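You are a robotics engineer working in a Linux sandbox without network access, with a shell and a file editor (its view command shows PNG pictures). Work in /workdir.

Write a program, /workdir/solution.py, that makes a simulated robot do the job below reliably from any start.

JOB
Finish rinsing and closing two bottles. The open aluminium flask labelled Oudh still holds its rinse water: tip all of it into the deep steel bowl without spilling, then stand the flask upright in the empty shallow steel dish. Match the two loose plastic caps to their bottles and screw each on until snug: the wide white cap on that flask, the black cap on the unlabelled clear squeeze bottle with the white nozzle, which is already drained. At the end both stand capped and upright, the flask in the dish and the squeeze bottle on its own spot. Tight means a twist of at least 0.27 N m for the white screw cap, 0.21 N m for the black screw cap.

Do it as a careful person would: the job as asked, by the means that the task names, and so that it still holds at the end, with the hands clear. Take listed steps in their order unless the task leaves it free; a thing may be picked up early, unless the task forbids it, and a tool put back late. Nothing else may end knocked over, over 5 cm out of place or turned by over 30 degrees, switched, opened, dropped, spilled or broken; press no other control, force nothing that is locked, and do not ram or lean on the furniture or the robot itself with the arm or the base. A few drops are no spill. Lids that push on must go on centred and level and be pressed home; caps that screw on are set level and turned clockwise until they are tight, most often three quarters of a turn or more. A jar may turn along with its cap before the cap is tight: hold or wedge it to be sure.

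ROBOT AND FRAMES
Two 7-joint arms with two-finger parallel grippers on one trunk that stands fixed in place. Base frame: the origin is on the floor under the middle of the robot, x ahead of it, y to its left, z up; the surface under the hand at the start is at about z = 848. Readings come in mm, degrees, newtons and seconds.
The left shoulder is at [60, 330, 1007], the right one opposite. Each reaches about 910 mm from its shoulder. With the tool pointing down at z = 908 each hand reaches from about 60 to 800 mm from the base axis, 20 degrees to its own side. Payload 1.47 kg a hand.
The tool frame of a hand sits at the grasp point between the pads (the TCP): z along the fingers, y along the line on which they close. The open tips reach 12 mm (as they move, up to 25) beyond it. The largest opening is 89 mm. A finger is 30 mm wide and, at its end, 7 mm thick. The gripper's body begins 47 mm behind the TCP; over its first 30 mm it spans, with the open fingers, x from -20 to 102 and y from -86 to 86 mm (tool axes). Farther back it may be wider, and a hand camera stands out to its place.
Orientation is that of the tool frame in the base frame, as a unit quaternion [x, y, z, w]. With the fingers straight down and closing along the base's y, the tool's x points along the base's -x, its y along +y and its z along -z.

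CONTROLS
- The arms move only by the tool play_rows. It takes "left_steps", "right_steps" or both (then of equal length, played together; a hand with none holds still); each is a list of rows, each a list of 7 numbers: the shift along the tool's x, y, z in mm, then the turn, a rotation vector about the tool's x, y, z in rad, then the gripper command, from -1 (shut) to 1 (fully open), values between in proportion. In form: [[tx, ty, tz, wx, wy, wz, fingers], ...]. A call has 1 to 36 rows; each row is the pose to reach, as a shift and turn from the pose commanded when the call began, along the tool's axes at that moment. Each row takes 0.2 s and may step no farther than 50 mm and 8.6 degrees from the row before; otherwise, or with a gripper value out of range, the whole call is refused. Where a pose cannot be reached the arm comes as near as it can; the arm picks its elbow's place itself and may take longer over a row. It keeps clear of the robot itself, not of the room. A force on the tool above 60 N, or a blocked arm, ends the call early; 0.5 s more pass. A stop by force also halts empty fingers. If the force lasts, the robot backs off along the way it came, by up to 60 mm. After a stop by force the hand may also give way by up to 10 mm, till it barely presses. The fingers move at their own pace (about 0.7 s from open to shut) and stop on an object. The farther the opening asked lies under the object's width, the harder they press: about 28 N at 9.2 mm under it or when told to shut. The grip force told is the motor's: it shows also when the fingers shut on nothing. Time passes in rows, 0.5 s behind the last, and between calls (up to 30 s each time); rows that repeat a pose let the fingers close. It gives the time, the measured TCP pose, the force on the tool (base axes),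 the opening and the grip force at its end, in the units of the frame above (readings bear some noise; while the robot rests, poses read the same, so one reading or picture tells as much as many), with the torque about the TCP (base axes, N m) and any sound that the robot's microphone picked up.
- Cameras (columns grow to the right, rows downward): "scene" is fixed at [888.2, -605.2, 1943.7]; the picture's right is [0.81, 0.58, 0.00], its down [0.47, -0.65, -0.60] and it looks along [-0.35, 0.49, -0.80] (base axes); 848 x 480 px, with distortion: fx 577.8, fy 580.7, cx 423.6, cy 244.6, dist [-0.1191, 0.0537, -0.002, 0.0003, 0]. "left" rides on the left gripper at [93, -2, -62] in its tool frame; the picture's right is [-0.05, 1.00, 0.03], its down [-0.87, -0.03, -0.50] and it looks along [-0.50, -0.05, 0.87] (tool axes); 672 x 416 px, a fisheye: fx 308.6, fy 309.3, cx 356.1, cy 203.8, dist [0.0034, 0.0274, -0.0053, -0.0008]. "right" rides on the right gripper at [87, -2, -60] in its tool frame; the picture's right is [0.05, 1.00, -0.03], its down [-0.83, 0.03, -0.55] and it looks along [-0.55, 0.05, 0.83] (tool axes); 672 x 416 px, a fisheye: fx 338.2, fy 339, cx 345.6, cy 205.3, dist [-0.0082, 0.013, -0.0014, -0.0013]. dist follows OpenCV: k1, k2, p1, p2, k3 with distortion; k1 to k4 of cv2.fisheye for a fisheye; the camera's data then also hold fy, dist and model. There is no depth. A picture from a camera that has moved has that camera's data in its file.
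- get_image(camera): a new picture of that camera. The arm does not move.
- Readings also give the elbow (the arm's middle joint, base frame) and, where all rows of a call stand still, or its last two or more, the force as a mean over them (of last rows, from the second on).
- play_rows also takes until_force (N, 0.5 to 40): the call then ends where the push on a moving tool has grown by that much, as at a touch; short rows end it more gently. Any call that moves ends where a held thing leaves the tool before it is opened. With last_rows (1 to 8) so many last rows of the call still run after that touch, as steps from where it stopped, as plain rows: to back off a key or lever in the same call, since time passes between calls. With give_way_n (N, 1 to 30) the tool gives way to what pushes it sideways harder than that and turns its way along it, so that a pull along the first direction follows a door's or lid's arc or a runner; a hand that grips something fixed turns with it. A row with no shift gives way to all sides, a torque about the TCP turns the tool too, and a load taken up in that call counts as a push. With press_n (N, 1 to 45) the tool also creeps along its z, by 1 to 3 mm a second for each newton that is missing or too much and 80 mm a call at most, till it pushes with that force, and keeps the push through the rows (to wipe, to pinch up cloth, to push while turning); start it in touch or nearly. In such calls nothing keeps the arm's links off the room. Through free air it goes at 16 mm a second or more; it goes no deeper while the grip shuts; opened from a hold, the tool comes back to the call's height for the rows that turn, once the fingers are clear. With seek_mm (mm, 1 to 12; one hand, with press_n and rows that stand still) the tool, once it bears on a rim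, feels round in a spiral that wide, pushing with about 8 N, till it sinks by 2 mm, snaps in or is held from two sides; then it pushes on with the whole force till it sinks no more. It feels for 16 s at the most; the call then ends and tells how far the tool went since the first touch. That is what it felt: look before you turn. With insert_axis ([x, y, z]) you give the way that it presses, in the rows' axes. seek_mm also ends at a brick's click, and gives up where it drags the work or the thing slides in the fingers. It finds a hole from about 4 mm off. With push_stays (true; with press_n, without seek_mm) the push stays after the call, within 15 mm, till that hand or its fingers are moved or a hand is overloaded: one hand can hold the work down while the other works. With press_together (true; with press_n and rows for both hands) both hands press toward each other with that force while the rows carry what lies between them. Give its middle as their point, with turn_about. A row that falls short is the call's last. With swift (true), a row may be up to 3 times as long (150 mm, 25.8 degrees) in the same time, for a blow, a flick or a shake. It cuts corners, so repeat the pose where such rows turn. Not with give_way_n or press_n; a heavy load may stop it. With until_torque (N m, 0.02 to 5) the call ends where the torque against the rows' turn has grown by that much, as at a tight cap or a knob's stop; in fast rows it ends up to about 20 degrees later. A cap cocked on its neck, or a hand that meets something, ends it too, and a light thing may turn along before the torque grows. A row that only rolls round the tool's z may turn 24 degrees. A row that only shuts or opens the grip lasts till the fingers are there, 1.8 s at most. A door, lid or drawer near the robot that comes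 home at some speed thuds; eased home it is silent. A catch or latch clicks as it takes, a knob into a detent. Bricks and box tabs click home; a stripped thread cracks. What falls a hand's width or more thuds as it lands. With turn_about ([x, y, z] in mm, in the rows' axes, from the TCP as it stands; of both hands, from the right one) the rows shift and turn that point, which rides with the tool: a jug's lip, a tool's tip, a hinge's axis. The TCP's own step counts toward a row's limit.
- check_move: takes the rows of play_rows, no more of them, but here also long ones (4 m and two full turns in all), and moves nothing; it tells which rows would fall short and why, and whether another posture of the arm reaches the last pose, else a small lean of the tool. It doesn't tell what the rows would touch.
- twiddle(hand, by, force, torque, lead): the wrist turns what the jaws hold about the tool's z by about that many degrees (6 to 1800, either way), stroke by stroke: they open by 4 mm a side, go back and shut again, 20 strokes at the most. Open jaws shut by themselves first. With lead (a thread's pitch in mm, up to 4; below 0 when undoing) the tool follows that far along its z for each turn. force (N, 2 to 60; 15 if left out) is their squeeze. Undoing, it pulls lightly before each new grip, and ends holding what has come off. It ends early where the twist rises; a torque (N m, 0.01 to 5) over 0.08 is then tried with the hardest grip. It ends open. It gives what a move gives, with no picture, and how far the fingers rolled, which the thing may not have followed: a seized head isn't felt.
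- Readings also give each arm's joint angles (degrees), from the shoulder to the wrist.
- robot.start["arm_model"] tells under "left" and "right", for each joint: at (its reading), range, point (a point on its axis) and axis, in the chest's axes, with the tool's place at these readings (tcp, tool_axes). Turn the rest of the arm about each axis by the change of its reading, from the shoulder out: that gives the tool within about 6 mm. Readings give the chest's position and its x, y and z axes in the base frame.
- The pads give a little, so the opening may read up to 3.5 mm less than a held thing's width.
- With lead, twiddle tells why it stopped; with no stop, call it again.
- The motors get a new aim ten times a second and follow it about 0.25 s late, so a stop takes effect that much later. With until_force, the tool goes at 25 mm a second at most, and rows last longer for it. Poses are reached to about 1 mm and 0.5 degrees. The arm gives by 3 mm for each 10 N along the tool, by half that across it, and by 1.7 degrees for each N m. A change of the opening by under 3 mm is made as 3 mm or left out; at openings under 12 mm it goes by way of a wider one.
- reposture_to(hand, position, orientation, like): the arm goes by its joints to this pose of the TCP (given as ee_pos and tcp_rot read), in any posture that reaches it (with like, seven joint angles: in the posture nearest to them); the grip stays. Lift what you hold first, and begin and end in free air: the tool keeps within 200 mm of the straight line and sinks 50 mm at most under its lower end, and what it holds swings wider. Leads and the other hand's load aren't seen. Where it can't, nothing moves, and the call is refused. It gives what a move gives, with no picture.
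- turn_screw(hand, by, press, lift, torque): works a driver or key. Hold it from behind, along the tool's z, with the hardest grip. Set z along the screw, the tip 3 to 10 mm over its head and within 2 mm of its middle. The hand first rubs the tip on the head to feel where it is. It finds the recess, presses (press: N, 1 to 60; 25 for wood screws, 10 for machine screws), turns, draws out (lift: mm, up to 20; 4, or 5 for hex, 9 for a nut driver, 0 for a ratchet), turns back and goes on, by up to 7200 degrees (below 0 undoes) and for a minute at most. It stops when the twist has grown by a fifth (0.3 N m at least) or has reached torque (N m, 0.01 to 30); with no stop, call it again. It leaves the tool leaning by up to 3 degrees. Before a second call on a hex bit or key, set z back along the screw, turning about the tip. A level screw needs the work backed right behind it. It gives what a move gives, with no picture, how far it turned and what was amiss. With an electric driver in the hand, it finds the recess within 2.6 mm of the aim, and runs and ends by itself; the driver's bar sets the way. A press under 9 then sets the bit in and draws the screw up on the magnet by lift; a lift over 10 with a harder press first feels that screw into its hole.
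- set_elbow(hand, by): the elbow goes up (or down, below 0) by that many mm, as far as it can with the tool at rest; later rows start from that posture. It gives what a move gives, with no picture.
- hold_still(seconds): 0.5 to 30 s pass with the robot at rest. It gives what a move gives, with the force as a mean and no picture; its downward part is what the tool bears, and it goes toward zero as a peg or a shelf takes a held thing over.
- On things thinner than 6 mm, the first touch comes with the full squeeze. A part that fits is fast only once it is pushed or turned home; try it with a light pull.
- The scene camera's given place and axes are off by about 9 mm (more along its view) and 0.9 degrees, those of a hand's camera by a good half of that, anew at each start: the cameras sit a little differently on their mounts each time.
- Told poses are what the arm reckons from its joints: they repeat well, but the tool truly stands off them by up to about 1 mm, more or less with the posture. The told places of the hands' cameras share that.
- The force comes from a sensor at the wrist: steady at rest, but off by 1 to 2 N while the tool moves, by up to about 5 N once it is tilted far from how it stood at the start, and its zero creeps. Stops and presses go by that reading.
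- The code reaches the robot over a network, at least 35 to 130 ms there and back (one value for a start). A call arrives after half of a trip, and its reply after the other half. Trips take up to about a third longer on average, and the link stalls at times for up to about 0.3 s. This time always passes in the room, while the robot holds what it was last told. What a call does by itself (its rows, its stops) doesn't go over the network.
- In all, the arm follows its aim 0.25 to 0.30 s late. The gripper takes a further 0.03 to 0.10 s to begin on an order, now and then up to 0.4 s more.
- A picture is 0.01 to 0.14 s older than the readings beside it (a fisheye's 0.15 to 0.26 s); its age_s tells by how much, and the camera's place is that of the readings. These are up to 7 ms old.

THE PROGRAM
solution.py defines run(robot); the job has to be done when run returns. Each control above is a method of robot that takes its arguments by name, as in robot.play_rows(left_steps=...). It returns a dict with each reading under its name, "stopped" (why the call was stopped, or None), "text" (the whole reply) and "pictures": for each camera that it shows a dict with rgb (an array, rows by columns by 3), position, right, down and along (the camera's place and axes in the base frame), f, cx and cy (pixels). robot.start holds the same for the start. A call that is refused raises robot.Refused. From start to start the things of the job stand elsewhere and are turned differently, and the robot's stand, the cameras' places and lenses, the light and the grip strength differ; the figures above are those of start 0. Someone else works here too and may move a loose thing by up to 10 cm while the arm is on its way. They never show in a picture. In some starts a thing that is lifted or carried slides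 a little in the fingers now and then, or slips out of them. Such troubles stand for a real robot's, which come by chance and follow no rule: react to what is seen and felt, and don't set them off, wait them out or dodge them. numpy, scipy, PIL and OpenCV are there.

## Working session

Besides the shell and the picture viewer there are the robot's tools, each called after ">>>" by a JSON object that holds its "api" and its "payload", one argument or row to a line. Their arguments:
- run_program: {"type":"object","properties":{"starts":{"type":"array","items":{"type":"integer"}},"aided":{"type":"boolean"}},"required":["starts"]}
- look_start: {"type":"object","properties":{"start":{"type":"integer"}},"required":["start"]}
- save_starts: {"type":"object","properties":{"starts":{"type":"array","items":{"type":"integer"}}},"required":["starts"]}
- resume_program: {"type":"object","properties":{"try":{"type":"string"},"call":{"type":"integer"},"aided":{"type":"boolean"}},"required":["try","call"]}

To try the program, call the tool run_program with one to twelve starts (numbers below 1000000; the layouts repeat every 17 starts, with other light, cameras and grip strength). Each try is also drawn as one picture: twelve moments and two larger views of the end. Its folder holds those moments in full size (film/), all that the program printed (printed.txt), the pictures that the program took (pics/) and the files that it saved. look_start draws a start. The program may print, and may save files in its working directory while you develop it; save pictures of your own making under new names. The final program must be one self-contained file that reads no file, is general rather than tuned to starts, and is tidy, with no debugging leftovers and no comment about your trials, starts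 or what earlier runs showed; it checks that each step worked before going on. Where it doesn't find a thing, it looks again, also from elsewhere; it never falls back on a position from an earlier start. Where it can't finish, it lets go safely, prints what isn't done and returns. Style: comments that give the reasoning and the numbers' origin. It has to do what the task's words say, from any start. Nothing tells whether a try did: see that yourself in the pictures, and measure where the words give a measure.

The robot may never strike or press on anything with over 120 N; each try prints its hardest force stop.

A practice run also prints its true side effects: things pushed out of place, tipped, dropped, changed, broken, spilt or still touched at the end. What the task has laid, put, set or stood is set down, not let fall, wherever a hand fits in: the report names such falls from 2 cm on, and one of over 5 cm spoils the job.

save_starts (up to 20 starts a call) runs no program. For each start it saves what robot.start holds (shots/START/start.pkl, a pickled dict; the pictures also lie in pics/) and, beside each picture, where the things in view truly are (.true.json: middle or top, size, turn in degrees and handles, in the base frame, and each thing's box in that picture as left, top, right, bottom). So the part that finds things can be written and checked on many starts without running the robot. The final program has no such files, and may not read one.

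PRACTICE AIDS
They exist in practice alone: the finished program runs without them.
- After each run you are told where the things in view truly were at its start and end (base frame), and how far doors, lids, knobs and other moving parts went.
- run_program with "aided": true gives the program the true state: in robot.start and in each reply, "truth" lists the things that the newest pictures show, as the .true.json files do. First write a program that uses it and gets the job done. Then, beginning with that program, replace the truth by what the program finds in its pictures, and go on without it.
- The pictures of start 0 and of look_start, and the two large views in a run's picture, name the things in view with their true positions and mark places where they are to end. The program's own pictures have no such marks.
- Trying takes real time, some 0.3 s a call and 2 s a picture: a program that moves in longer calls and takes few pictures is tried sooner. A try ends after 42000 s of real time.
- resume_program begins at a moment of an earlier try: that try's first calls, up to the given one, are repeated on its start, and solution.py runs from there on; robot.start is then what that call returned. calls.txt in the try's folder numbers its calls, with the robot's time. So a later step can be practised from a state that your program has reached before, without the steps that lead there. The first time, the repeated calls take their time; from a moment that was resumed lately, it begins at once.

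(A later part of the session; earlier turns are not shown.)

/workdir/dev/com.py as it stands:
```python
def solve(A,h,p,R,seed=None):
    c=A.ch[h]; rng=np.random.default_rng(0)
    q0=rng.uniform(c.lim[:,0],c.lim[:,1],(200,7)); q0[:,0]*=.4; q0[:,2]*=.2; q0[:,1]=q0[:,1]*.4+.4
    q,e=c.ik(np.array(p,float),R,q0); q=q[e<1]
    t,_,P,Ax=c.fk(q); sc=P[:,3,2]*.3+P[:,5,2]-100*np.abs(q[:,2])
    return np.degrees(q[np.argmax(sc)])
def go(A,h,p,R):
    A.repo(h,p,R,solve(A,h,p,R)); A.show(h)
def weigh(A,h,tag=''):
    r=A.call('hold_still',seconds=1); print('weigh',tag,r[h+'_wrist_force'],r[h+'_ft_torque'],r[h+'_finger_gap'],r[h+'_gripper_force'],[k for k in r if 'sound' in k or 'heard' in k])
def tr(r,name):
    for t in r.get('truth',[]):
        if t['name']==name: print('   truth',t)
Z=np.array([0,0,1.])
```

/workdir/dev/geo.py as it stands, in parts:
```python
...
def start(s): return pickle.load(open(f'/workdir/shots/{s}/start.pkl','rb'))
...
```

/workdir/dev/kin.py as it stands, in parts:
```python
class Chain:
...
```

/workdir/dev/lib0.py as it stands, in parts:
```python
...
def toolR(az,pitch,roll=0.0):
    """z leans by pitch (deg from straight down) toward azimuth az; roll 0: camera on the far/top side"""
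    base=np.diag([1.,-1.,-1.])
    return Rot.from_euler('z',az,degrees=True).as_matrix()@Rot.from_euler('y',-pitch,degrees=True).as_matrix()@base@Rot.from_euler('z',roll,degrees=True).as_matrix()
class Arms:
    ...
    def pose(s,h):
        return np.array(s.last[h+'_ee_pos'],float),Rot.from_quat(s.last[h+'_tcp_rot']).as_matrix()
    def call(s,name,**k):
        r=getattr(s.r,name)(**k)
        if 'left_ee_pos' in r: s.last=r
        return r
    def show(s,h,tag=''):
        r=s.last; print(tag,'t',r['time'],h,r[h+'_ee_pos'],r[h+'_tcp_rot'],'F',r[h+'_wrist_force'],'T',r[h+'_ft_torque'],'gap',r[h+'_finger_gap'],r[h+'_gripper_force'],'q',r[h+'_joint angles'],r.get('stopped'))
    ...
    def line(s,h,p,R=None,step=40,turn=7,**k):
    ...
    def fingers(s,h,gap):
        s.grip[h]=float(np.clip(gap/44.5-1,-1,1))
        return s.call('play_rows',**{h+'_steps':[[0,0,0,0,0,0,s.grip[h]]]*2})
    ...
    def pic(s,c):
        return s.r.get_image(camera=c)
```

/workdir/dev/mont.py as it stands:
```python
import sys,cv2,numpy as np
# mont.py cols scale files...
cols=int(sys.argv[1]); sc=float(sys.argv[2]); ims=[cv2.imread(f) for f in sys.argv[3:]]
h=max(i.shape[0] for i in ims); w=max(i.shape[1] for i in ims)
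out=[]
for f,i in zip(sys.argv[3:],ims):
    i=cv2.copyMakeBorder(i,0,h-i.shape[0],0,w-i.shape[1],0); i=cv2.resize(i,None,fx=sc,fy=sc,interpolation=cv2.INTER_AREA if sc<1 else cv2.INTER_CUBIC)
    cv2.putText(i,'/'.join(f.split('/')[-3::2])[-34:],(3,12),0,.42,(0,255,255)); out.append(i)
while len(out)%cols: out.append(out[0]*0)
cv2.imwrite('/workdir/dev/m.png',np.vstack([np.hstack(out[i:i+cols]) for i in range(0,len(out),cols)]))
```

```bash
cd /workdir/dev; cut -c1-200 ../runs/005_start3/printed.txt | head -32; python3 mont.py 4 0.65 $(ls ../runs/005_start3/pics/*.png | grep -v -e 000_ -e scene | head -17 | tail -16)
```

```text
 t 2.5 left [560.5, 130.3, 959.6] [0.663, -0.558, 0.381, 0.322] F [0.0, 0.4, 0.0] T [-0.02, -0.02, 0.0] gap 88.8 0.0 q [5.0, 9.1, -2.1, 122.3, 73.6, 61.9, -123.6] None
 t 8.8 right [461.2, -167.6, 948.9] [0.782, -0.139, 0.599, 0.106] F [0.5, -0.4, -0.1] T [0.01, 0.01, 0.04] gap 88.8 0.1 q [46.6, -9.9, 1.3, 154.2, -98.8, 64.8, 143.4] None
 t 10.2 right [462.0, -167.1, 798.1] [0.781, -0.139, 0.599, 0.106] F [0.6, -0.3, -0.6] T [-0.02, -0.05, 0.03] gap 88.8 0.0 q [46.7, 22.4, 3.0, 147.6, -107.7, 72.8, 169.9] None
weigh empty [0.5, -0.5, -0.6] [-0.02, -0.06, 0.04] 88.8 0.0 []
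 t 13.6 right [534.1, -194.2, 778.0] [0.781, -0.14, 0.599, 0.107] F [0.3, -0.3, -0.5] T [-0.02, -0.04, 0.03] gap 88.8 0.1 q [39.8, 29.6, -2.7, 139.5, -119.3, 68.1, 170.8] None
 t 15.7 right [534.2, -194.5, 778.1] [0.782, -0.139, 0.599, 0.106] F [0.4, -0.2, -0.4] T [-0.01, -0.04, 0.02] gap 55.7 27.6 q [39.7, 29.5, -2.7, 139.5, -119.4, 68.1, 170.8] None
weigh full [0.6, 0.0, -1.2] [-0.02, -0.03, -0.02] 55.7 27.9 []
   truth {'name': 'aluminium flask', 'centre': [533.0, -193.0, 804.0], 'size': [58.0, 58.0, 123.0], 'yaw': -94.0, 'tilt': 0, 'foot_top_z': [743.0, 866.0]}
weigh full [0.5, -0.3, -1.0] [0.0, 0.0, 0.03] 55.7 28.0 []
34 t 26.2 right [602.1, -147.1, 844.7] [0.787, 0.102, 0.539, 0.281] F [0.5, -0.1, -1.0] T [-0.01, -0.01, 0.0] gap 55.7 27.9 q [41.3, 26.0, -6.5, 127.5, -114.4, 59.0, 121.4] None
weigh  [0.4, -0.1, -1.1] [-0.01, -0.03, 0.01] 55.7 27.7 []
weigh  [0.5, -0.2, -1.2] [-0.01, -0.04, 0.01] 55.7 28.0 []
53 t 31.7 right [602.1, -160.6, 837.6] [0.756, 0.24, 0.482, 0.372] F [0.5, -0.2, -1.1] T [0.0, -0.03, 0.01] gap 55.7 27.9 q [41.8, 26.5, -8.4, 128.6, -116.2, 58.7, 103.4] None
weigh  [0.4, -0.2, -1.1] [0.0, -0.03, 0.01] 55.7 27.9 []
weigh  [0.4, -0.2, -1.1] [0.0, -0.03, -0.01] 55.7 27.8 []
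67 t 36.7 right [605.1, -166.5, 829.0] [0.72, 0.334, 0.43, 0.431] F [0.2, -0.3, -1.4] T [-0.02, -0.08, 0.04] gap 55.7 27.5 q [42.2, 28.0, -9.7, 128.1, -117.1, 58.4, 90.1] None
weigh  [0.3, -0.4, -1.6] [-0.02, -0.1, 0.05] 55.7 27.8 []
weigh  [0.2, -0.3, -1.6] [-0.02, -0.11, 0.05] 55.7 27.5 []
77 t 41.4 right [607.2, -168.9, 828.8] [0.686, 0.396, 0.391, 0.468] F [0.3, -0.4, -1.1] T [0.01, -0.04, 0.04] gap 55.7 28.0 q [42.7, 28.2, -10.6, 128.0, -117.6, 58.0, 80.5] None
weigh  [0.5, -0.3, -1.4] [0.0, -0.08, 0.03] 55.7 27.9 []
weigh  [0.4, -0.3, -1.4] [-0.01, -0.07, 0.02] 55.7 27.6 []
86 t 46.1 right [610.2, -167.9, 830.5] [0.649, 0.458, 0.35, 0.497] F [0.4, -0.1, -1.2] T [0.0, -0.04, 0.02] gap 55.7 27.3 q [43.1, 28.1, -11.5, 127.6, -118.2, 56.9, 70.5] None
weigh  [0.4, -0.2, -1.2] [-0.01, -0.04, 0.02] 55.7 27.8 []
weigh  [0.5, -0.1, -1.1] [0.0, -0.03, 0.01] 55.7 28.0 []
95 t 50.8 right [614.4, -166.5, 837.3] [0.607, 0.509, 0.303, 0.53] F [0.3, -0.1, -0.9] T [0.0, -0.01, 0.0] gap 55.7 28.0 q [43.8, 28.0, -12.3, 126.7, -116.7, 56.6, 59.0] None
weigh  [0.5, -0.3, -1.1] [0.0, -0.03, 0.02] 55.7 27.7 []
weigh  [0.6, -0.2, -1.0] [-0.01, -0.02, 0.01] 55.7 28.0 []
105 t 55.4 right [618.4, -162.5, 848.2] [0.562, 0.56, 0.257, 0.552] F [0.5, -0.2, -1.2] T [-0.02, -0.08, 0.01] gap 55.7 27.6 q [44.4, 26.7, -13.1, 126.2, -116.1, 55.4, 47.6] None
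weigh  [0.5, -0.2, -1.1] [-0.02, -0.06, 0.01] 55.7 27.3 []
weigh  [0.5, -0.1, -1.0] [-0.01, -0.06, -0.01] 55.7 27.6 []
114 t 60.1 right [622.9, -157.3, 858.7] [0.508, 0.61, 0.207, 0.573] F [0.8, 0.0, -0.8] T [-0.02, -0.03, -0.02] gap 55.7 27.1 q [45.1, 25.9, -13.8, 125.4, -115.4, 54.4, 35.4] None
weigh  [0.9, -0.2, -1.1] [-0.02, -0.06, -0.01] 55.7 27.1 []
```

View /workdir/dev/m.png

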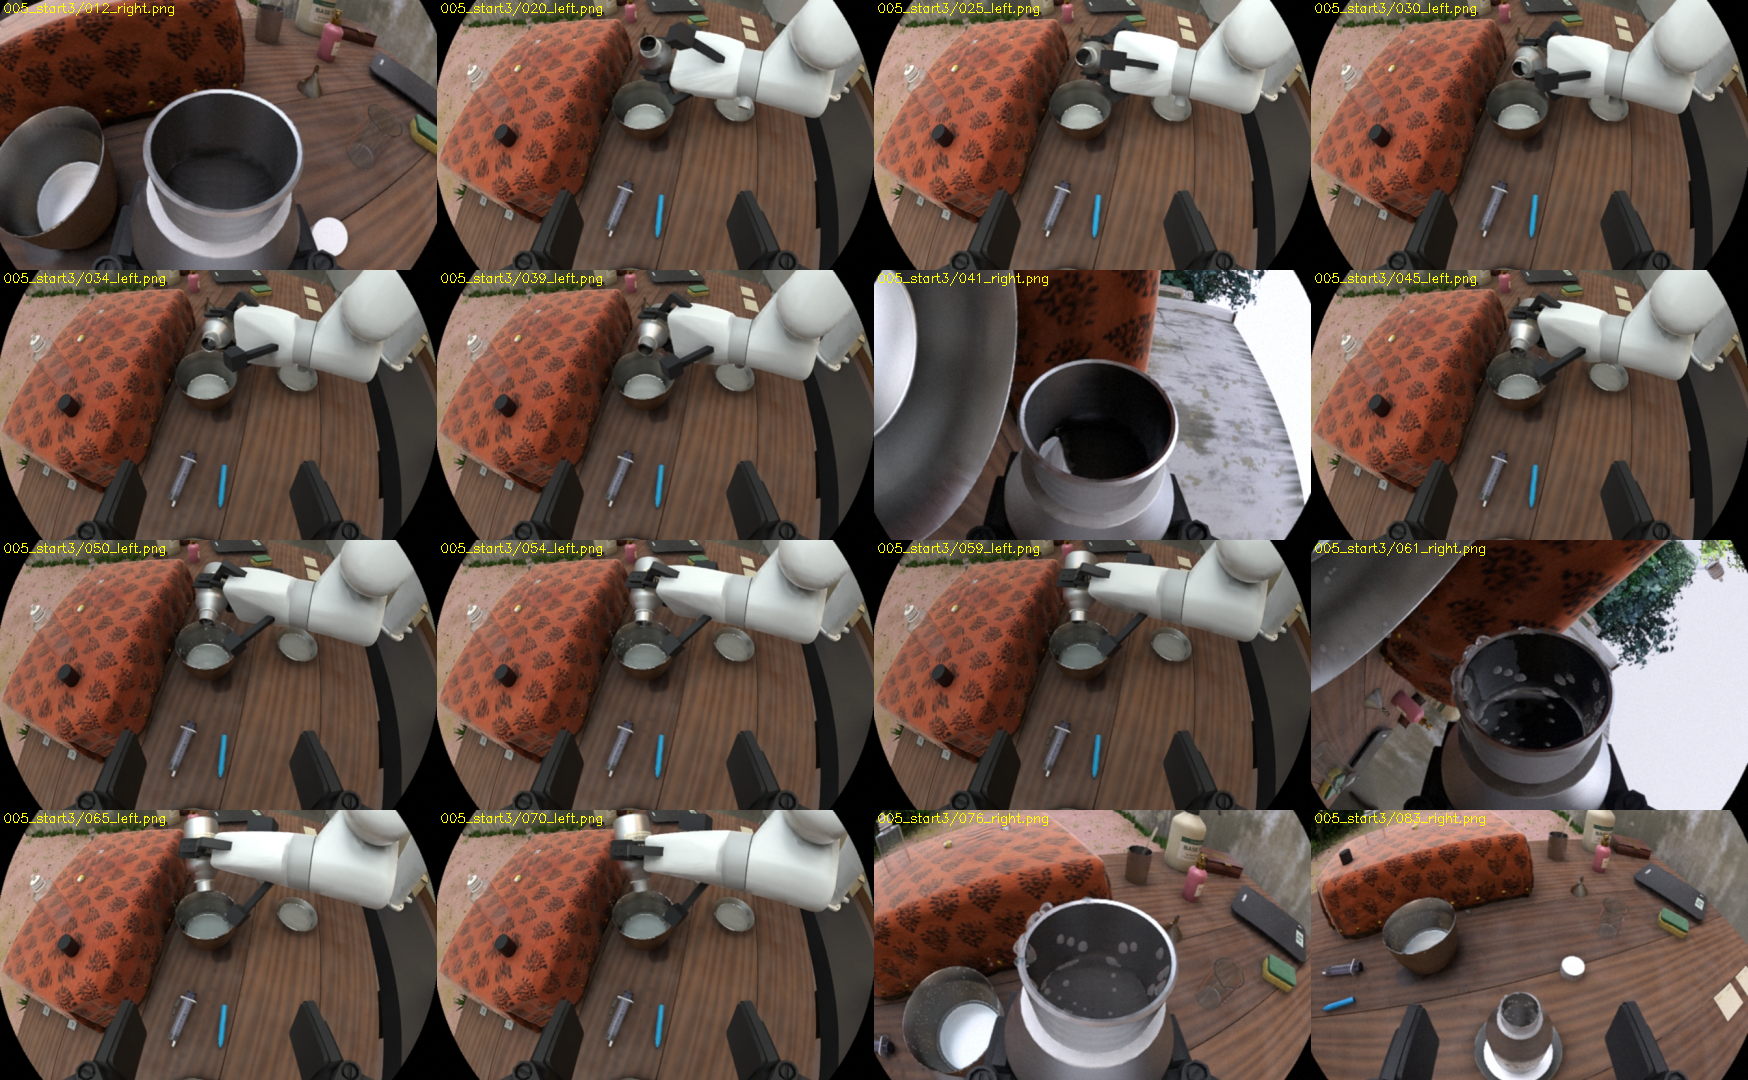

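```bash
cd /workdir/dev; python3 -c "
import cv2,numpy as np
ims=[]
for n,t in zip(('020','025','030','034','039','045','050','054','059','065','070'),(34,53,67,77,86,95,105,114,122,130,138)):
    i=cv2.imread(f'../runs/005_start3/pics/{n}_left.png')[50:230,255:395]; i=cv2.resize(i,None,fx=2,fy=2,interpolation=cv2.INTER_CUBIC); i=(255*(i/255.)**.75).astype(np.uint8); cv2.putText(i,str(t),(5,20),0,.7,(0,255,255),2); ims.append(i)
ims.append(ims[0]*0)
cv2.imwrite('m.png',np.vstack([np.hstack(ims[:6]),np.hstack(ims[6:])]))
"
```

```text
(no output)
```

View /workdir/dev/m.png

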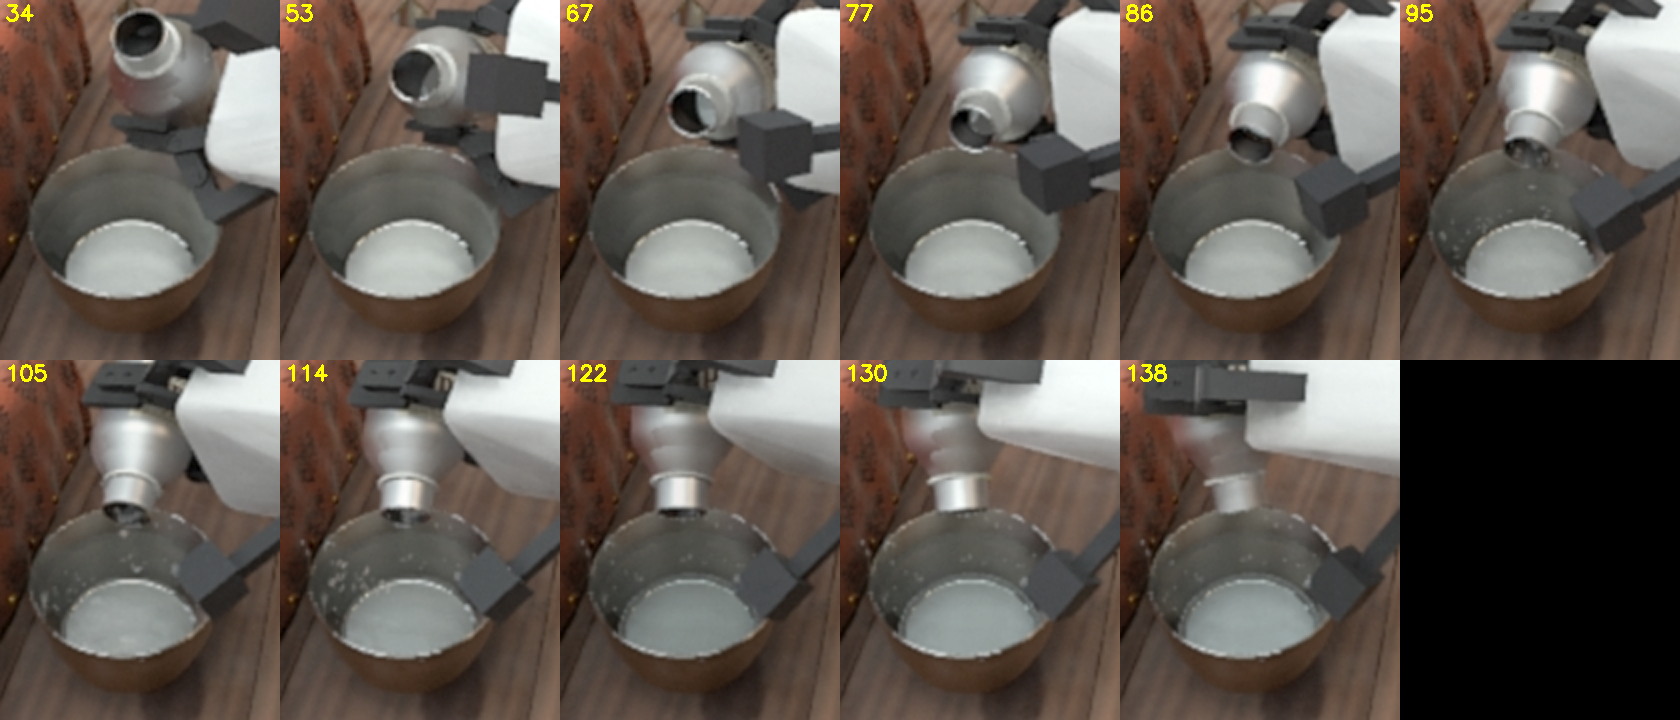

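```bash
cd /workdir/dev; cat > e4.py <<'E'
def short(A,h,tag=''):
    r=A.last; p,R=A.pose(h); o='left' if h=='right' else 'right'
    print(tag,'t',r['time'],p,'yaw %.1f'%np.degrees(np.arctan2(R[1,0],R[0,0])),'F',r[h+'_wrist_force'],'T',r[h+'_ft_torque'],'gap',r[h+'_finger_gap'],r[h+'_gripper_force'],'| F',r[o+'_wrist_force'],'T',r[o+'_ft_torque'],r[o+'_finger_gap'],r.get('stopped'),{k:v for k,v in r.items() if not k.startswith(('left_','right_','chest','text','time','stopped','pictures','truth','left joints','right joints'))})
def run(robot):
    A=Arms(robot); st=pickle.loads(bytes.fromhex(ST)); A.ch={h:Chain(st,h) for h in ('left','right')}
    print('arm_model' in robot.start)
    F=np.array([425,-167,727.]); C=np.array([508,-283,723.]); h='right'; o='left'
    p,R=A.pose(h); A.line(h,p+Z*100)
    go(A,h,C+Z*200,toolR(-40,0)); A.fingers(h,55)
    A.line(h,C+Z*60); A.pic(h); A.line(h,C+Z*27,step=10); A.fingers(h,0); short(A,h,'cap'); A.pic(h)
    A.line(h,C+Z*200); tr(A.pic(h),'white screw cap')
    Ro=toolR(-80,86); g=F+Z*54-Ro[:,2]*8
    go(A,o,g-Ro[:,2]*80+Z*120,Ro); A.line(o,g-Ro[:,2]*80); A.line(o,g,step=15); A.show(o); A.fingers(o,0); A.show(o); A.pic(o)
    A.line(h,F+Z*200); A.line(h,F+Z*155,step=10); short(A,h,'above'); A.pic(h); A.pic(o)
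    for a in (-90,-60,-30,30,60,90,120,150):
        print(a,robot.check_move(right_steps=[[0,0,20,0,0,0,-1],[0,0,20,0,0,float(np.radians(a)),-1]])['text'])
    A.line(h,F+Z*125,step=2,until_force=4); short(A,h,'touch'); A.pic(h); tr(A.pic(o),'white screw cap')
    for k in range(7):
        for j in range(4):
            r=A.call('play_rows',right_steps=[[0,0,0,0,0,float(np.radians(5*i)),-1] for i in range(1,5)],press_n=5,until_torque=0.3); short(A,h,f'turn{k}.{j}')
            if r['stopped']: break
        tr(A.pic(o),'white screw cap')
        if r['stopped']: break
        A.fingers(h,44); short(A,h,'open'); p,R=A.pose(h); A.line(h,p,toolR(-40,0)); A.fingers(h,0); short(A,h,'shut')
    A.fingers(h,50); p,R=A.pose(h); A.line(h,p+Z*80); A.pic(o); A.pic(h)
E
python3 -c "
from geo import *
s=start(3); print('ST=%r'%pickle.dumps({k:s[k] for k in ('arm_model','chest position','chest axes')}).hex())" > st.py
cat lib0.py kin.py com.py st.py e4.py > ../solution.py; tail -3 ../runs/005_start3/calls.txt
```

```text
67 92.0 s play_rows
68 93.3 s play_rows
69 93.3 s get_image
```

>>> {"api": "resume_program", "payload": {
  "try": "005_start3",
  "call": 68,
  "aided": true
}}

```text
start 3: the program ran to its end; ended at 162 s after 61 calls; force stops 0; side effects: oudh flask is still touched; picture: runs/006_start3/film.png
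truly, at the start (base frame, mm): aluminium flask middle [534.0, -194.0, 784.0], turned -94.0 degrees; steel wash bowl middle [618.0, -90.0, 756.0], turned -107.0 degrees; steel drip dish middle [425.0, -167.0, 732.0], turned -94.0 degrees; plain plastic bottle middle [858.0, 4.0, 899.0], turned -94.0 degrees
truly, at the end (base frame, mm): aluminium flask middle [425.0, -165.0, 789.0], turned -96.0 degrees; steel wash bowl middle [619.0, -85.0, 756.0], turned -107.0 degrees; steel drip dish middle [426.0, -167.0, 732.0], turned -94.0 degrees; plain plastic bottle middle [858.0, 4.0, 899.0], turned -94.0 degrees; white screw cap middle [425.0, -165.0, 846.0], turned -5.0 degrees; small glass beaker middle [560.0, -389.0, 752.0], turned -66.0 degrees; felt pen middle [558.0, 96.0, 727.0], turned 4.0 degrees; syringe plunger middle [626.0, 84.0, 732.0], slid to -0.0 (shut 0.0, open 58.0); syringe middle [630.0, 102.0, 732.0], turned -100.0 degrees; small steel funnel middle [682.0, -406.0, 743.0], turned -57.0 degrees; sponge middle [516.0, -554.0, 736.0]; tester card middle [309.0, -550.0, 723.0], turned -94.0 degrees; roller plug middle [558.0, 235.0, 733.0], turned 103.0 degrees; steel plug dish middle [578.0, 239.0, 731.0], turned -94.0 degrees; roller plug middle [599.0, 232.0, 733.0], turned 10.0 degrees; black screw cap middle [791.0, 59.0, 866.0], turned -94.0 degrees
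truly, parts that move: syringe plunger slides from 0 (shut) to 58 (open) mm: -0 at the start, -0 to -0 on the way, -0 at the end; atomiser button slides from 0 (shut) to 6 (open) mm: -0 at the start, -0 to -0 on the way, -0 at the end
 t 136.7 [ 424.6 -167.4  864.6] yaw -100.1 F [-3.1, -1.7, 4.1] T [-0.08, 0.05, 0.01] gap 33.1 28.0 | F [3.3, 0.6, -0.3] T [-0.11, 0.05, -0.04] 55.7 None {}
turn1.3 t 138.2 [ 424.7 -167.1  864.4] yaw -120.3 F [-4.5, -1.0, 5.0] T [-0.32, 0.04, 0.02] gap 33.1 27.4 | F [3.0, 0.9, 0.2] T [0.25, 0.08, 0.0] 55.7 None {}
   truth {'name': 'white screw cap', 'centre': [426.0, -166.0, 847.0], 'size': [34.0, 34.0, 16.0], 'yaw': 106.0, 'tilt': 0, 'foot_top_z': [839.0, 855.0]}
open t 140.5 [ 423.7 -167.5  864.6] yaw -120.3 F [-0.6, -0.1, -0.3] T [0.01, -0.09, 0.02] gap 44.4 0.0 | F [0.0, 0.0, -0.2] T [-0.05, -0.03, -0.02] 55.7 None {}
shut t 144.7 [ 425.1 -166.7  862.3] yaw -40.1 F [-0.4, -0.2, -0.3] T [-0.01, -0.03, 0.01] gap 33.1 28.0 | F [0.4, 0.3, -0.2] T [-0.02, -0.05, 0.0] 55.7 None {}
turn2.0 t 146.1 [ 425.5 -166.7  862.1] yaw -59.7 F [-2.6, -1.0, 4.2] T [-0.03, -0.01, 0.02] gap 33.1 28.3 | F [1.7, 0.8, -0.1] T [-0.04, 0.07, -0.03] 55.7 None {}
turn2.1 t 147.5 [ 425.3 -166.6  861.8] yaw -80.2 F [-2.7, -1.2, 4.2] T [-0.03, -0.01, 0.02] gap 33.1 28.3 | F [2.3, 0.6, -0.4] T [-0.07, 0.07, -0.01] 55.7 None {}
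turn2.2 t 149.0 [ 424.8 -166.7  861.5] yaw -99.8 F [-2.8, -0.9, 4.1] T [-0.08, -0.01, 0.02] gap 33.1 27.5 | F [2.7, 0.9, -0.1] T [-0.02, 0.08, -0.04] 55.7 None {}
turn2.3 t 150.4 [ 424.8 -166.8  861.3] yaw -119.7 F [-2.7, -1.4, 4.2] T [-0.21, -0.06, 0.01] gap 33.1 27.7 | F [2.8, 0.7, -0.5] T [-0.05, 0.1, -0.02] 55.7 None {}
   truth {'name': 'white screw cap', 'centre': [426.0, -166.0, 846.0], 'size': [34.0, 34.0, 16.0], 'yaw': 27.0, 'tilt': 0, 'foot_top_z': [838.0, 854.0]}
open t 152.1 [ 425.1 -166.5  861.2] yaw -119.7 F [-0.1, 0.1, -0.3] T [-0.01, -0.01, 0.01] gap 43.7 0.1 | F [-0.2, 0.2, -0.3] T [-0.07, -0.04, 0.0] 55.7 None {}
shut t 156.4 [ 425.1 -166.9  859.2] yaw -40.2 F [-0.7, -0.5, -0.1] T [-0.03, -0.02, 0.0] gap 33.6 28.3 | F [0.7, 0.7, -0.1] T [-0.02, -0.04, -0.03] 55.7 None {}
turn3.0 t 157.8 [ 425.2 -166.8  859. ] yaw -60.0 F [-2.7, -1.6, 4.3] T [-0.03, -0.02, 0.11] gap 33.6 28.0 | F [1.9, 1.3, -0.3] T [-0.11, 0.08, -0.12] 55.7 None {}
turn3.1 t 159.2 [ 424.2 -166.3  858.8] yaw -71.8 F [-0.9, 0.3, -0.4] T [-0.06, 0.03, 0.02] gap 33.6 28.3 | F [1.0, 0.0, -0.1] T [0.01, -0.01, -0.05] 55.7 stopped in row 4 (right hand): the torque grew by the amount asked; the commanded pose is now the measured one {}
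   truth {'name': 'white screw cap', 'centre': [425.0, -165.0, 846.0], 'size': [34.0, 34.0, 16.0], 'yaw': -5.0, 'tilt': 0, 'foot_top_z': [837.0, 854.0]}
```

```bash
cd /workdir/dev; cut -c1-300 ../runs/006_start3/printed.txt | head -27; python3 mont.py 4 0.7 $(ls ../runs/006_start3/pics/*.png | grep -v -e 000_ -e scene | tail -14| sed -n '1,7p;14p')
```

```text
True
 t 97.2 right [508.4, -283.2, 922.6] [0.939, -0.343, -0.001, 0.002] F [-0.2, 0.1, -0.3] T [-0.02, -0.03, 0.0] gap 88.3 0.1 q [10.9, -0.5, -4.9, 125.2, -0.3, 55.5, 46.3] None
cap t 102.7 [ 507.9 -283.9  750.3] yaw -40.1 F [-0.2, 0.2, -0.1] T [-0.05, -0.04, 0.01] gap 33.1 27.5 | F [0.4, 0.2, 0.0] T [0.0, 0.01, -0.05] 88.8 None {}
   truth {'name': 'white screw cap', 'centre': [508.0, -282.0, 903.0], 'size': [34.0, 34.0, 16.0], 'yaw': -94.0, 'tilt': 0, 'foot_top_z': [895.0, 911.0]}
 t 107.2 left [409.5, -81.2, 906.9] [0.559, -0.471, 0.522, 0.44] F [0.1, 0.4, -0.2] T [-0.04, -0.04, -0.03] gap 88.8 0.1 q [30.2, 14.7, 1.7, 141.2, 127.6, 70.3, -161.4] None
 t 110.4 left [423.0, -160.2, 781.1] [0.561, -0.47, 0.522, 0.438] F [0.4, 0.2, -0.1] T [-0.02, -0.04, -0.06] gap 88.8 0.0 q [34.3, 43.3, 5.2, 121.9, 136.3, 72.5, -172.3] None
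 t 112.4 left [423.1, -159.2, 781.8] [0.561, -0.47, 0.522, 0.437] F [0.4, 0.3, -0.4] T [-0.08, -0.05, -0.05] gap 55.7 28.0 q [34.3, 43.2, 5.2, 122.0, 136.3, 72.6, -172.4] None
above t 116.3 [ 424.6 -167.5  882.6] yaw -40.1 F [-0.1, 0.1, -0.3] T [-0.01, -0.01, 0.0] gap 33.1 27.5 | F [0.1, 0.1, -0.3] T [-0.05, -0.03, -0.03] 55.7 None {}
-90 every row is in reach
-60 every row is in reach
-30 every row is in reach
30 every row is in reach
60 every row is in reach
90 every row is in reach
120 every row is in reach
150 every row is in reach
touch t 119.7 [ 425.3 -167.3  867.9] yaw -40.1 F [-0.5, 0.1, 0.1] T [-0.15, -0.03, -0.01] gap 33.1 27.8 | F [0.1, 0.4, 0.1] T [0.08, -0.06, -0.02] 55.7 stopped in row 10 (right hand): the force on the tool changed by as much as was asked; the commanded pose now lies on the row's line, as far along a
   truth {'name': 'white screw cap', 'centre': [425.0, -166.0, 849.0], 'size': [34.0, 34.0, 16.0], 'yaw': -94.0, 'tilt': 0, 'foot_top_z': [841.0, 857.0]}
turn0.0 t 121.3 [ 425.4 -167.1  867.7] yaw -60.2 F [-1.3, -1.9, 3.6] T [-0.12, 0.04, 0.02] gap 33.1 28.3 | F [0.9, 1.2, -0.2] T [-0.06, 0.02, -0.02] 55.7 None {}
turn0.1 t 122.7 [ 425.3 -167.1  867.5] yaw -79.7 F [-2.6, -2.4, 4.8] T [-0.16, 0.06, 0.02] gap 33.1 27.8 | F [1.2, 1.9, 0.5] T [-0.06, 0.06, -0.02] 55.7 None {}
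turn0.2 t 124.1 [ 424.7 -167.   867.3] yaw -99.8 F [-3.9, -1.8, 4.6] T [-0.08, 0.12, 0.01] gap 33.1 27.6 | F [2.5, 1.6, -0.3] T [-0.08, 0.13, 0.0] 55.7 None {}
turn0.3 t 125.5 [ 424.6 -166.9  867.1] yaw -119.7 F [-4.9, -1.8, 5.6] T [-0.06, 0.13, 0.02] gap 33.1 28.3 | F [2.8, 1.6, -0.2] T [-0.06, 0.15, -0.01] 55.7 None {}
   truth {'name': 'white screw cap', 'centre': [426.0, -166.0, 848.0], 'size': [34.0, 34.0, 16.0], 'yaw': -174.0, 'tilt': 0, 'foot_top_z': [840.0, 856.0]}
open t 127.7 [ 423.7 -167.6  867.2] yaw -119.7 F [-0.3, -0.1, -0.2] T [0.01, -0.06, 0.0] gap 44.4 0.0 | F [0.1, 0.0, -0.2] T [-0.05, -0.03, -0.05] 55.7 None {}
shut t 132.3 [ 425.2 -167.1  865.3] yaw -40.4 F [-0.6, 0.0, -0.2] T [-0.02, -0.07, 0.0] gap 33.1 27.9 | F [0.5, 0.2, -0.2] T [-0.03, -0.05, -0.03] 55.7 None {}
turn1.0 t 133.9 [ 425.4 -167.1  865.1] yaw -60.3 F [-2.4, -1.5, 5.9] T [-0.14, 0.08, 0.01] gap 33.1 28.2 | F [1.6, 0.3, -0.3] T [-0.07, 0.0, 0.0] 55.7 None {}
turn1.1 t 135.3 [ 425.4 -167.6  864.8] yaw -80.2 F [-3.6, -1.8, 7.1] T [-0.17, -0.01, 0.02] gap 33.1 27.8 | F [2.5, 1.2, -0.7] T [0.06, 0.13, 0.02] 55.7 None {}
```

View /workdir/dev/m.png

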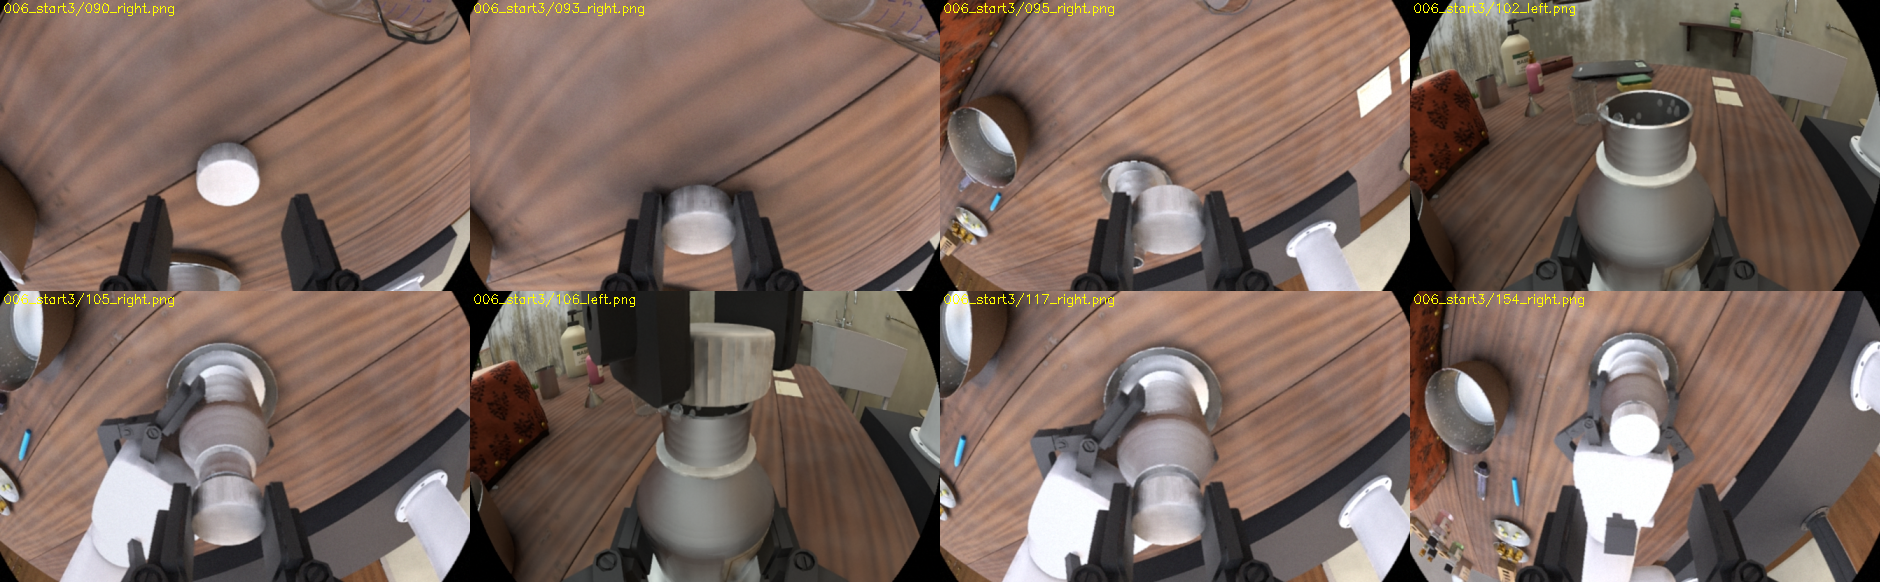

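```bash
cd /workdir/dev; sed -n '1,3p' e4.py >> com.py; cat > e5.py <<'E'
def run(robot):
    A=Arms(robot); A.ch={h:Chain(robot.start,h) for h in ('left','right')}
    F=np.array([421,-153,849.]); C=np.array([497,-194,849.]); h='left'; o='right'
    A.line(o,[300,-400,1150])
    go(A,h,C+Z*220,toolR(-28,0)); A.fingers(h,45)
    A.line(h,C+Z*70); A.pic(h); A.line(h,C+Z*30,step=10); A.fingers(h,0); short(A,h,'cap'); A.pic(h)
    A.line(h,C+Z*220); tr(A.pic(h),'black screw cap'); A.line(h,F+[0,60,260],toolR(100,0))
    Ro=toolR(60,86); g=F+Z*52-Ro[:,2]*8
    go(A,o,g-Ro[:,2]*80+Z*120,Ro); A.line(o,g-Ro[:,2]*80); A.line(o,g,step=15); A.show(o)
    for gap in (52,46,43,40,37,0):
        A.fingers(o,gap); A.show(o,str(gap))
    A.pic(o)
    A.line(h,F+Z*200); A.line(h,F+Z*140,step=10); short(A,h,'above'); A.pic(h); A.pic(o)
    A.line(h,F+Z*100,step=2,until_force=4); short(A,h,'touch'); A.pic(h); tr(A.pic(o),'black screw cap')
    for k in range(7):
        for j in range(4):
            r=A.call('play_rows',**{h+'_steps':[[0,0,0,0,0,float(np.radians(5*i)),-1] for i in range(1,5)]},press_n=5,until_torque=0.1); short(A,h,f'turn{k}.{j}')
            if r['stopped']: break
        tr(A.pic(o),'black screw cap')
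        if r['stopped']: break
        A.fingers(h,36); p,R=A.pose(h); A.line(h,p,toolR(100,0)); A.fingers(h,0); short(A,h,'shut')
    A.fingers(h,36); p,R=A.pose(h); A.line(h,p,toolR(100,0)); A.fingers(h,0); short(A,h,'shut')
    for j in range(20):
        r=A.call('play_rows',**{h+'_steps':[[0,0,0,0,0,float(np.radians(4)),-1]]*2}); short(A,h,f'fin{j}')
        if j%3==0:
            r=A.pic(o); tr(r,'black screw cap'); tr(r,'plain plastic bottle')
    A.fingers(h,50); p,R=A.pose(h); A.line(h,p+Z*80); A.pic(o); A.pic(h)
    A.fingers(o,89); A.line(o,g-Ro[:,2]*80); A.pic(o)
E
cat lib0.py kin.py com.py e5.py > ../solution.py
```

```text
(no output)
```

>>> {"api": "run_program", "payload": {
  "starts": [0],
  "aided": true
}}

```text
start 0: the program crashed; ended at 3 s after 1 calls; force stops 0; side effects: none; picture: runs/007_start0/film.png
truly, at the start (base frame, mm): aluminium flask middle [703.0, 102.0, 781.0], turned 97.0 degrees; steel wash bowl middle [639.0, -26.0, 752.0], turned 17.0 degrees; steel drip dish middle [815.0, 95.0, 728.0], turned 97.0 degrees; plain plastic bottle middle [421.0, -153.0, 895.0], turned 97.0 degrees; white nozzle middle [421.0, -153.0, 941.0], turned 97.0 degrees; roller plug middle [386.0, -66.0, 855.0], turned -37.0 degrees; roll-on bottle middle [349.0, 30.0, 882.0], turned 97.0 degrees; black screw cap middle [497.0, -194.0, 862.0], turned 97.0 degrees; oil pump middle [294.0, 441.0, 908.0], slid to -0.0 (shut 0.0, open 13.0); atomiser button middle [449.0, 311.0, 817.0], slid to -0.0 (shut 0.0, open 6.0); glass stirring rod middle [276.0, 288.0, 779.0], turned 46.0 degrees; steel tumbler middle [266.0, 278.0, 754.0], turned 46.0 degrees; rose water atomiser middle [449.0, 311.0, 762.0], turned 127.0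 degrees
truly, at the end (base frame, mm): aluminium flask middle [703.0, 102.0, 781.0], turned 97.0 degrees; steel wash bowl middle [639.0, -26.0, 752.0], turned 17.0 degrees; steel drip dish middle [815.0, 95.0, 728.0], turned 97.0 degrees; plain plastic bottle middle [421.0, -153.0, 895.0], turned 97.0 degrees; roll-on bottle middle [349.0, 30.0, 882.0], turned 97.0 degrees; white nozzle middle [421.0, -153.0, 941.0], turned 97.0 degrees; roller plug middle [386.0, -66.0, 855.0], turned -37.0 degrees; oil pump middle [294.0, 441.0, 908.0], slid to -0.0 (shut 0.0, open 13.0); atomiser button middle [449.0, 311.0, 817.0], slid to -0.0 (shut 0.0, open 6.0); black screw cap middle [497.0, -194.0, 862.0], turned 97.0 degrees; glass stirring rod middle [276.0, 288.0, 779.0], turned 46.0 degrees; black screw cap middle [555.0, -429.0, 813.0], turned 100.0 degrees; black screw cap middle [536.0, -522.0, 813.0], turned 98.0 degrees; steel tumbler middle [266.0, 278.0, 754.0], turned 46.0 degrees; rose water atomiser middle [449.0, 311.0, 762.0], turned 127.0 degrees
truly, parts that move: oil pump slides from 0 (shut) to 13 (open) mm: -0 at the start, -0 to -0 on the way, -0 at the end; atomiser button slides from 0 (shut) to 6 (open) mm: -0 at the start, -0 to -0 on the way, -0 at the end
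Traceback (most recent call last):
  File "solution.py", line 83, in run
    go(A,h,C+Z*220,toolR(-28,0)); A.fingers(h,45)
    ~~^^^^^^^^^^^^^^^^^^^^^^^^^^
  File "solution.py", line 69, in go
    A.repo(h,p,R,solve(A,h,p,R)); A.show(h)
                 ~~~~~^^^^^^^^^
  File "solution.py", line 67, in solve
    return np.degrees(q[np.argmax(sc)])
                        ~~~~~~~~~^^^^
ValueError: attempt to get argmax of an empty sequence
```

```bash
cd /workdir/dev; python3 - <<'E'
s=open('e5.py').read()
s=s.replace("go(A,h,C+Z*220,toolR(-28,0)); A.fingers(h,45)","go(A,h,F+Z*220,toolR(-28,0)); A.fingers(h,45); A.line(h,C+Z*150+[-15,15,0]); A.line(h,C+Z*100)")
s=s.replace("A.line(h,C+Z*220); tr","A.line(h,C+Z*100); A.line(h,C+Z*160+[-15,15,0]); tr")
open('e5.py','w').write(s)
E
cat lib0.py kin.py com.py e5.py > ../solution.py
```

```text
(no output)
```

>>> {"api": "run_program", "payload": {
  "starts": [0],
  "aided": true
}}

```text
start 0: the program ran to its end; ended at 84 s after 78 calls; force stops 0; side effects: none; picture: runs/008_start0/film.png
truly, at the start (base frame, mm): aluminium flask middle [703.0, 102.0, 781.0], turned 97.0 degrees; steel wash bowl middle [639.0, -26.0, 752.0], turned 17.0 degrees; steel drip dish middle [815.0, 95.0, 728.0], turned 97.0 degrees; plain plastic bottle middle [421.0, -153.0, 895.0], turned 97.0 degrees; white nozzle middle [421.0, -153.0, 941.0], turned 97.0 degrees; roller plug middle [386.0, -66.0, 855.0], turned -37.0 degrees; roll-on bottle middle [349.0, 30.0, 882.0], turned 97.0 degrees; black screw cap middle [497.0, -194.0, 862.0], turned 97.0 degrees; oil pump middle [294.0, 441.0, 908.0], slid to -0.0 (shut 0.0, open 13.0); atomiser button middle [449.0, 311.0, 817.0], slid to -0.0 (shut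 0.0, open 6.0); glass stirring rod middle [276.0, 288.0, 779.0], turned 46.0 degrees; steel tumbler middle [266.0, 278.0, 754.0], turned 46.0 degrees; rose water atomiser middle [449.0, 311.0, 762.0], turned 127.0 degrees
truly, at the end (base frame, mm): aluminium flask middle [703.0, 102.0, 781.0], turned 97.0 degrees; steel wash bowl middle [639.0, -26.0, 752.0], turned 17.0 degrees; steel drip dish middle [815.0, 95.0, 728.0], turned 97.0 degrees; plain plastic bottle middle [422.0, -153.0, 895.0], turned 97.0 degrees; white nozzle middle [422.0, -153.0, 941.0], turned 97.0 degrees; black screw cap middle [421.0, -153.0, 950.0], turned 61.0 degrees; roller plug middle [386.0, -66.0, 855.0], turned -37.0 degrees; roll-on bottle middle [349.0, 30.0, 882.0], turned 97.0 degrees; black screw cap middle [555.0, -429.0, 813.0], turned 100.0 degrees; attar stock bottle middle [555.0, -429.0, 765.0], turned 100.0 degrees; syringe middle [664.0, -207.0, 728.0], turned 91.0 degrees; syringe plunger middle [664.0, -188.0, 728.0], slid to -0.0 (shut 0.0, open 58.0); black screw cap middle [536.0, -522.0, 813.0], turned 98.0 degrees; attar stock bottle middle [536.0, -522.0, 765.0], turned 98.0 degrees; roller plug middle [718.0, -329.0, 729.0], turned -159.0 degrees; felt pen middle [734.0, -188.0, 723.0], turned -165.0 degrees
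truly, parts that move: oil pump slides from 0 (shut) to 13 (open) mm: -0 at the start, -0 to -0 on the way, -0 at the end; atomiser button slides from 0 (shut) to 6 (open) mm: -0 at the start, -0 to -0 on the way, -0 at the end; syringe plunger slides from 0 (shut) to 58 (open) mm: -0 at the start, -0 to -0 on the way, -0 at the end
00.0, 826.0]}
   truth {'name': 'plain plastic bottle', 'centre': [422.0, -154.0, 895.0], 'size': [46.0, 46.0, 92.0], 'yaw': 97.0, 'tilt': 0, 'foot_top_z': [849.0, 941.0]}
fin13 t 72.9 [ 421.3 -152.6  968.1] yaw 44.0 F [1.2, 2.4, 2.5] T [0.05, -0.07, 0.0] gap 26.1 27.6 | F [-4.3, -4.0, 1.7] T [-0.13, 0.04, -0.26] 43.9 None {}
fin14 t 73.8 [ 421.4 -152.7  967.8] yaw 39.9 F [1.2, 2.7, 2.3] T [0.05, 0.0, -0.01] gap 26.1 28.4 | F [-3.6, -4.5, 1.9] T [-0.16, 0.06, -0.23] 43.9 None {}
fin15 t 74.8 [ 421.7 -152.3  966.6] yaw 36.2 F [0.9, 2.4, 1.2] T [0.08, 0.0, -0.01] gap 26.1 27.8 | F [-3.6, -4.0, 1.8] T [-0.15, 0.08, -0.25] 43.9 None {}
   truth {'name': 'black screw cap', 'centre': [419.0, -154.0, 950.0], 'size': [26.0, 26.0, 26.0], 'yaw': 77.0, 'tilt': 10, 'foot_top_z': [934.0, 966.0]}
   truth {'name': 'black screw cap', 'centre': [555.0, -429.0, 813.0], 'size': [26.0, 26.0, 26.0], 'yaw': 100.0, 'tilt': 0, 'foot_top_z': [800.0, 826.0]}
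   truth {'name': 'black screw cap', 'centre': [536.0, -522.0, 813.0], 'size': [26.0, 26.0, 26.0], 'yaw': 98.0, 'tilt': 0, 'foot_top_z': [800.0, 826.0]}
   truth {'name': 'plain plastic bottle', 'centre': [421.0, -154.0, 895.0], 'size': [46.0, 46.0, 92.0], 'yaw': 97.0, 'tilt': 0, 'foot_top_z': [849.0, 941.0]}
fin16 t 75.8 [ 421.6 -152.9  966. ] yaw 32.0 F [1.5, 3.0, 0.4] T [0.06, -0.02, 0.0] gap 26.1 28.0 | F [-4.3, -4.4, 1.8] T [-0.13, 0.06, -0.27] 43.9 None {}
fin17 t 76.7 [ 421.7 -152.3  966.3] yaw 28.1 F [1.8, 1.6, 0.0] T [0.04, -0.02, 0.0] gap 26.1 27.8 | F [-4.8, -3.2, 2.2] T [-0.14, 0.02, -0.28] 43.9 None {}
fin18 t 77.7 [ 421.8 -152.7  966.4] yaw 24.1 F [1.5, 1.9, 0.4] T [0.06, -0.04, 0.02] gap 26.1 27.6 | F [-4.7, -3.8, 1.9] T [-0.15, 0.0, -0.27] 43.9 None {}
   truth {'name': 'black screw cap', 'centre': [419.0, -154.0, 950.0], 'size': [26.0, 26.0, 26.0], 'yaw': 65.0, 'tilt': 10, 'foot_top_z': [934.0, 966.0]}
   truth {'name': 'black screw cap', 'centre': [555.0, -429.0, 813.0], 'size': [26.0, 26.0, 26.0], 'yaw': 100.0, 'tilt': 0, 'foot_top_z': [800.0, 826.0]}
   truth {'name': 'black screw cap', 'centre': [536.0, -522.0, 813.0], 'size': [26.0, 26.0, 26.0], 'yaw': 98.0, 'tilt': 0, 'foot_top_z': [800.0, 826.0]}
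   truth {'name': 'plain plastic bottle', 'centre': [421.0, -154.0, 895.0], 'size': [46.0, 46.0, 92.0], 'yaw': 97.0, 'tilt': 0, 'foot_top_z': [849.0, 941.0]}
fin19 t 78.7 [ 421.6 -152.6  966.7] yaw 20.0 F [2.1, 2.2, 0.5] T [0.07, 0.05, 0.02] gap 26.1 28.1 | F [-5.0, -4.0, 1.9] T [-0.09, 0.0, -0.3] 43.9 None {}
```

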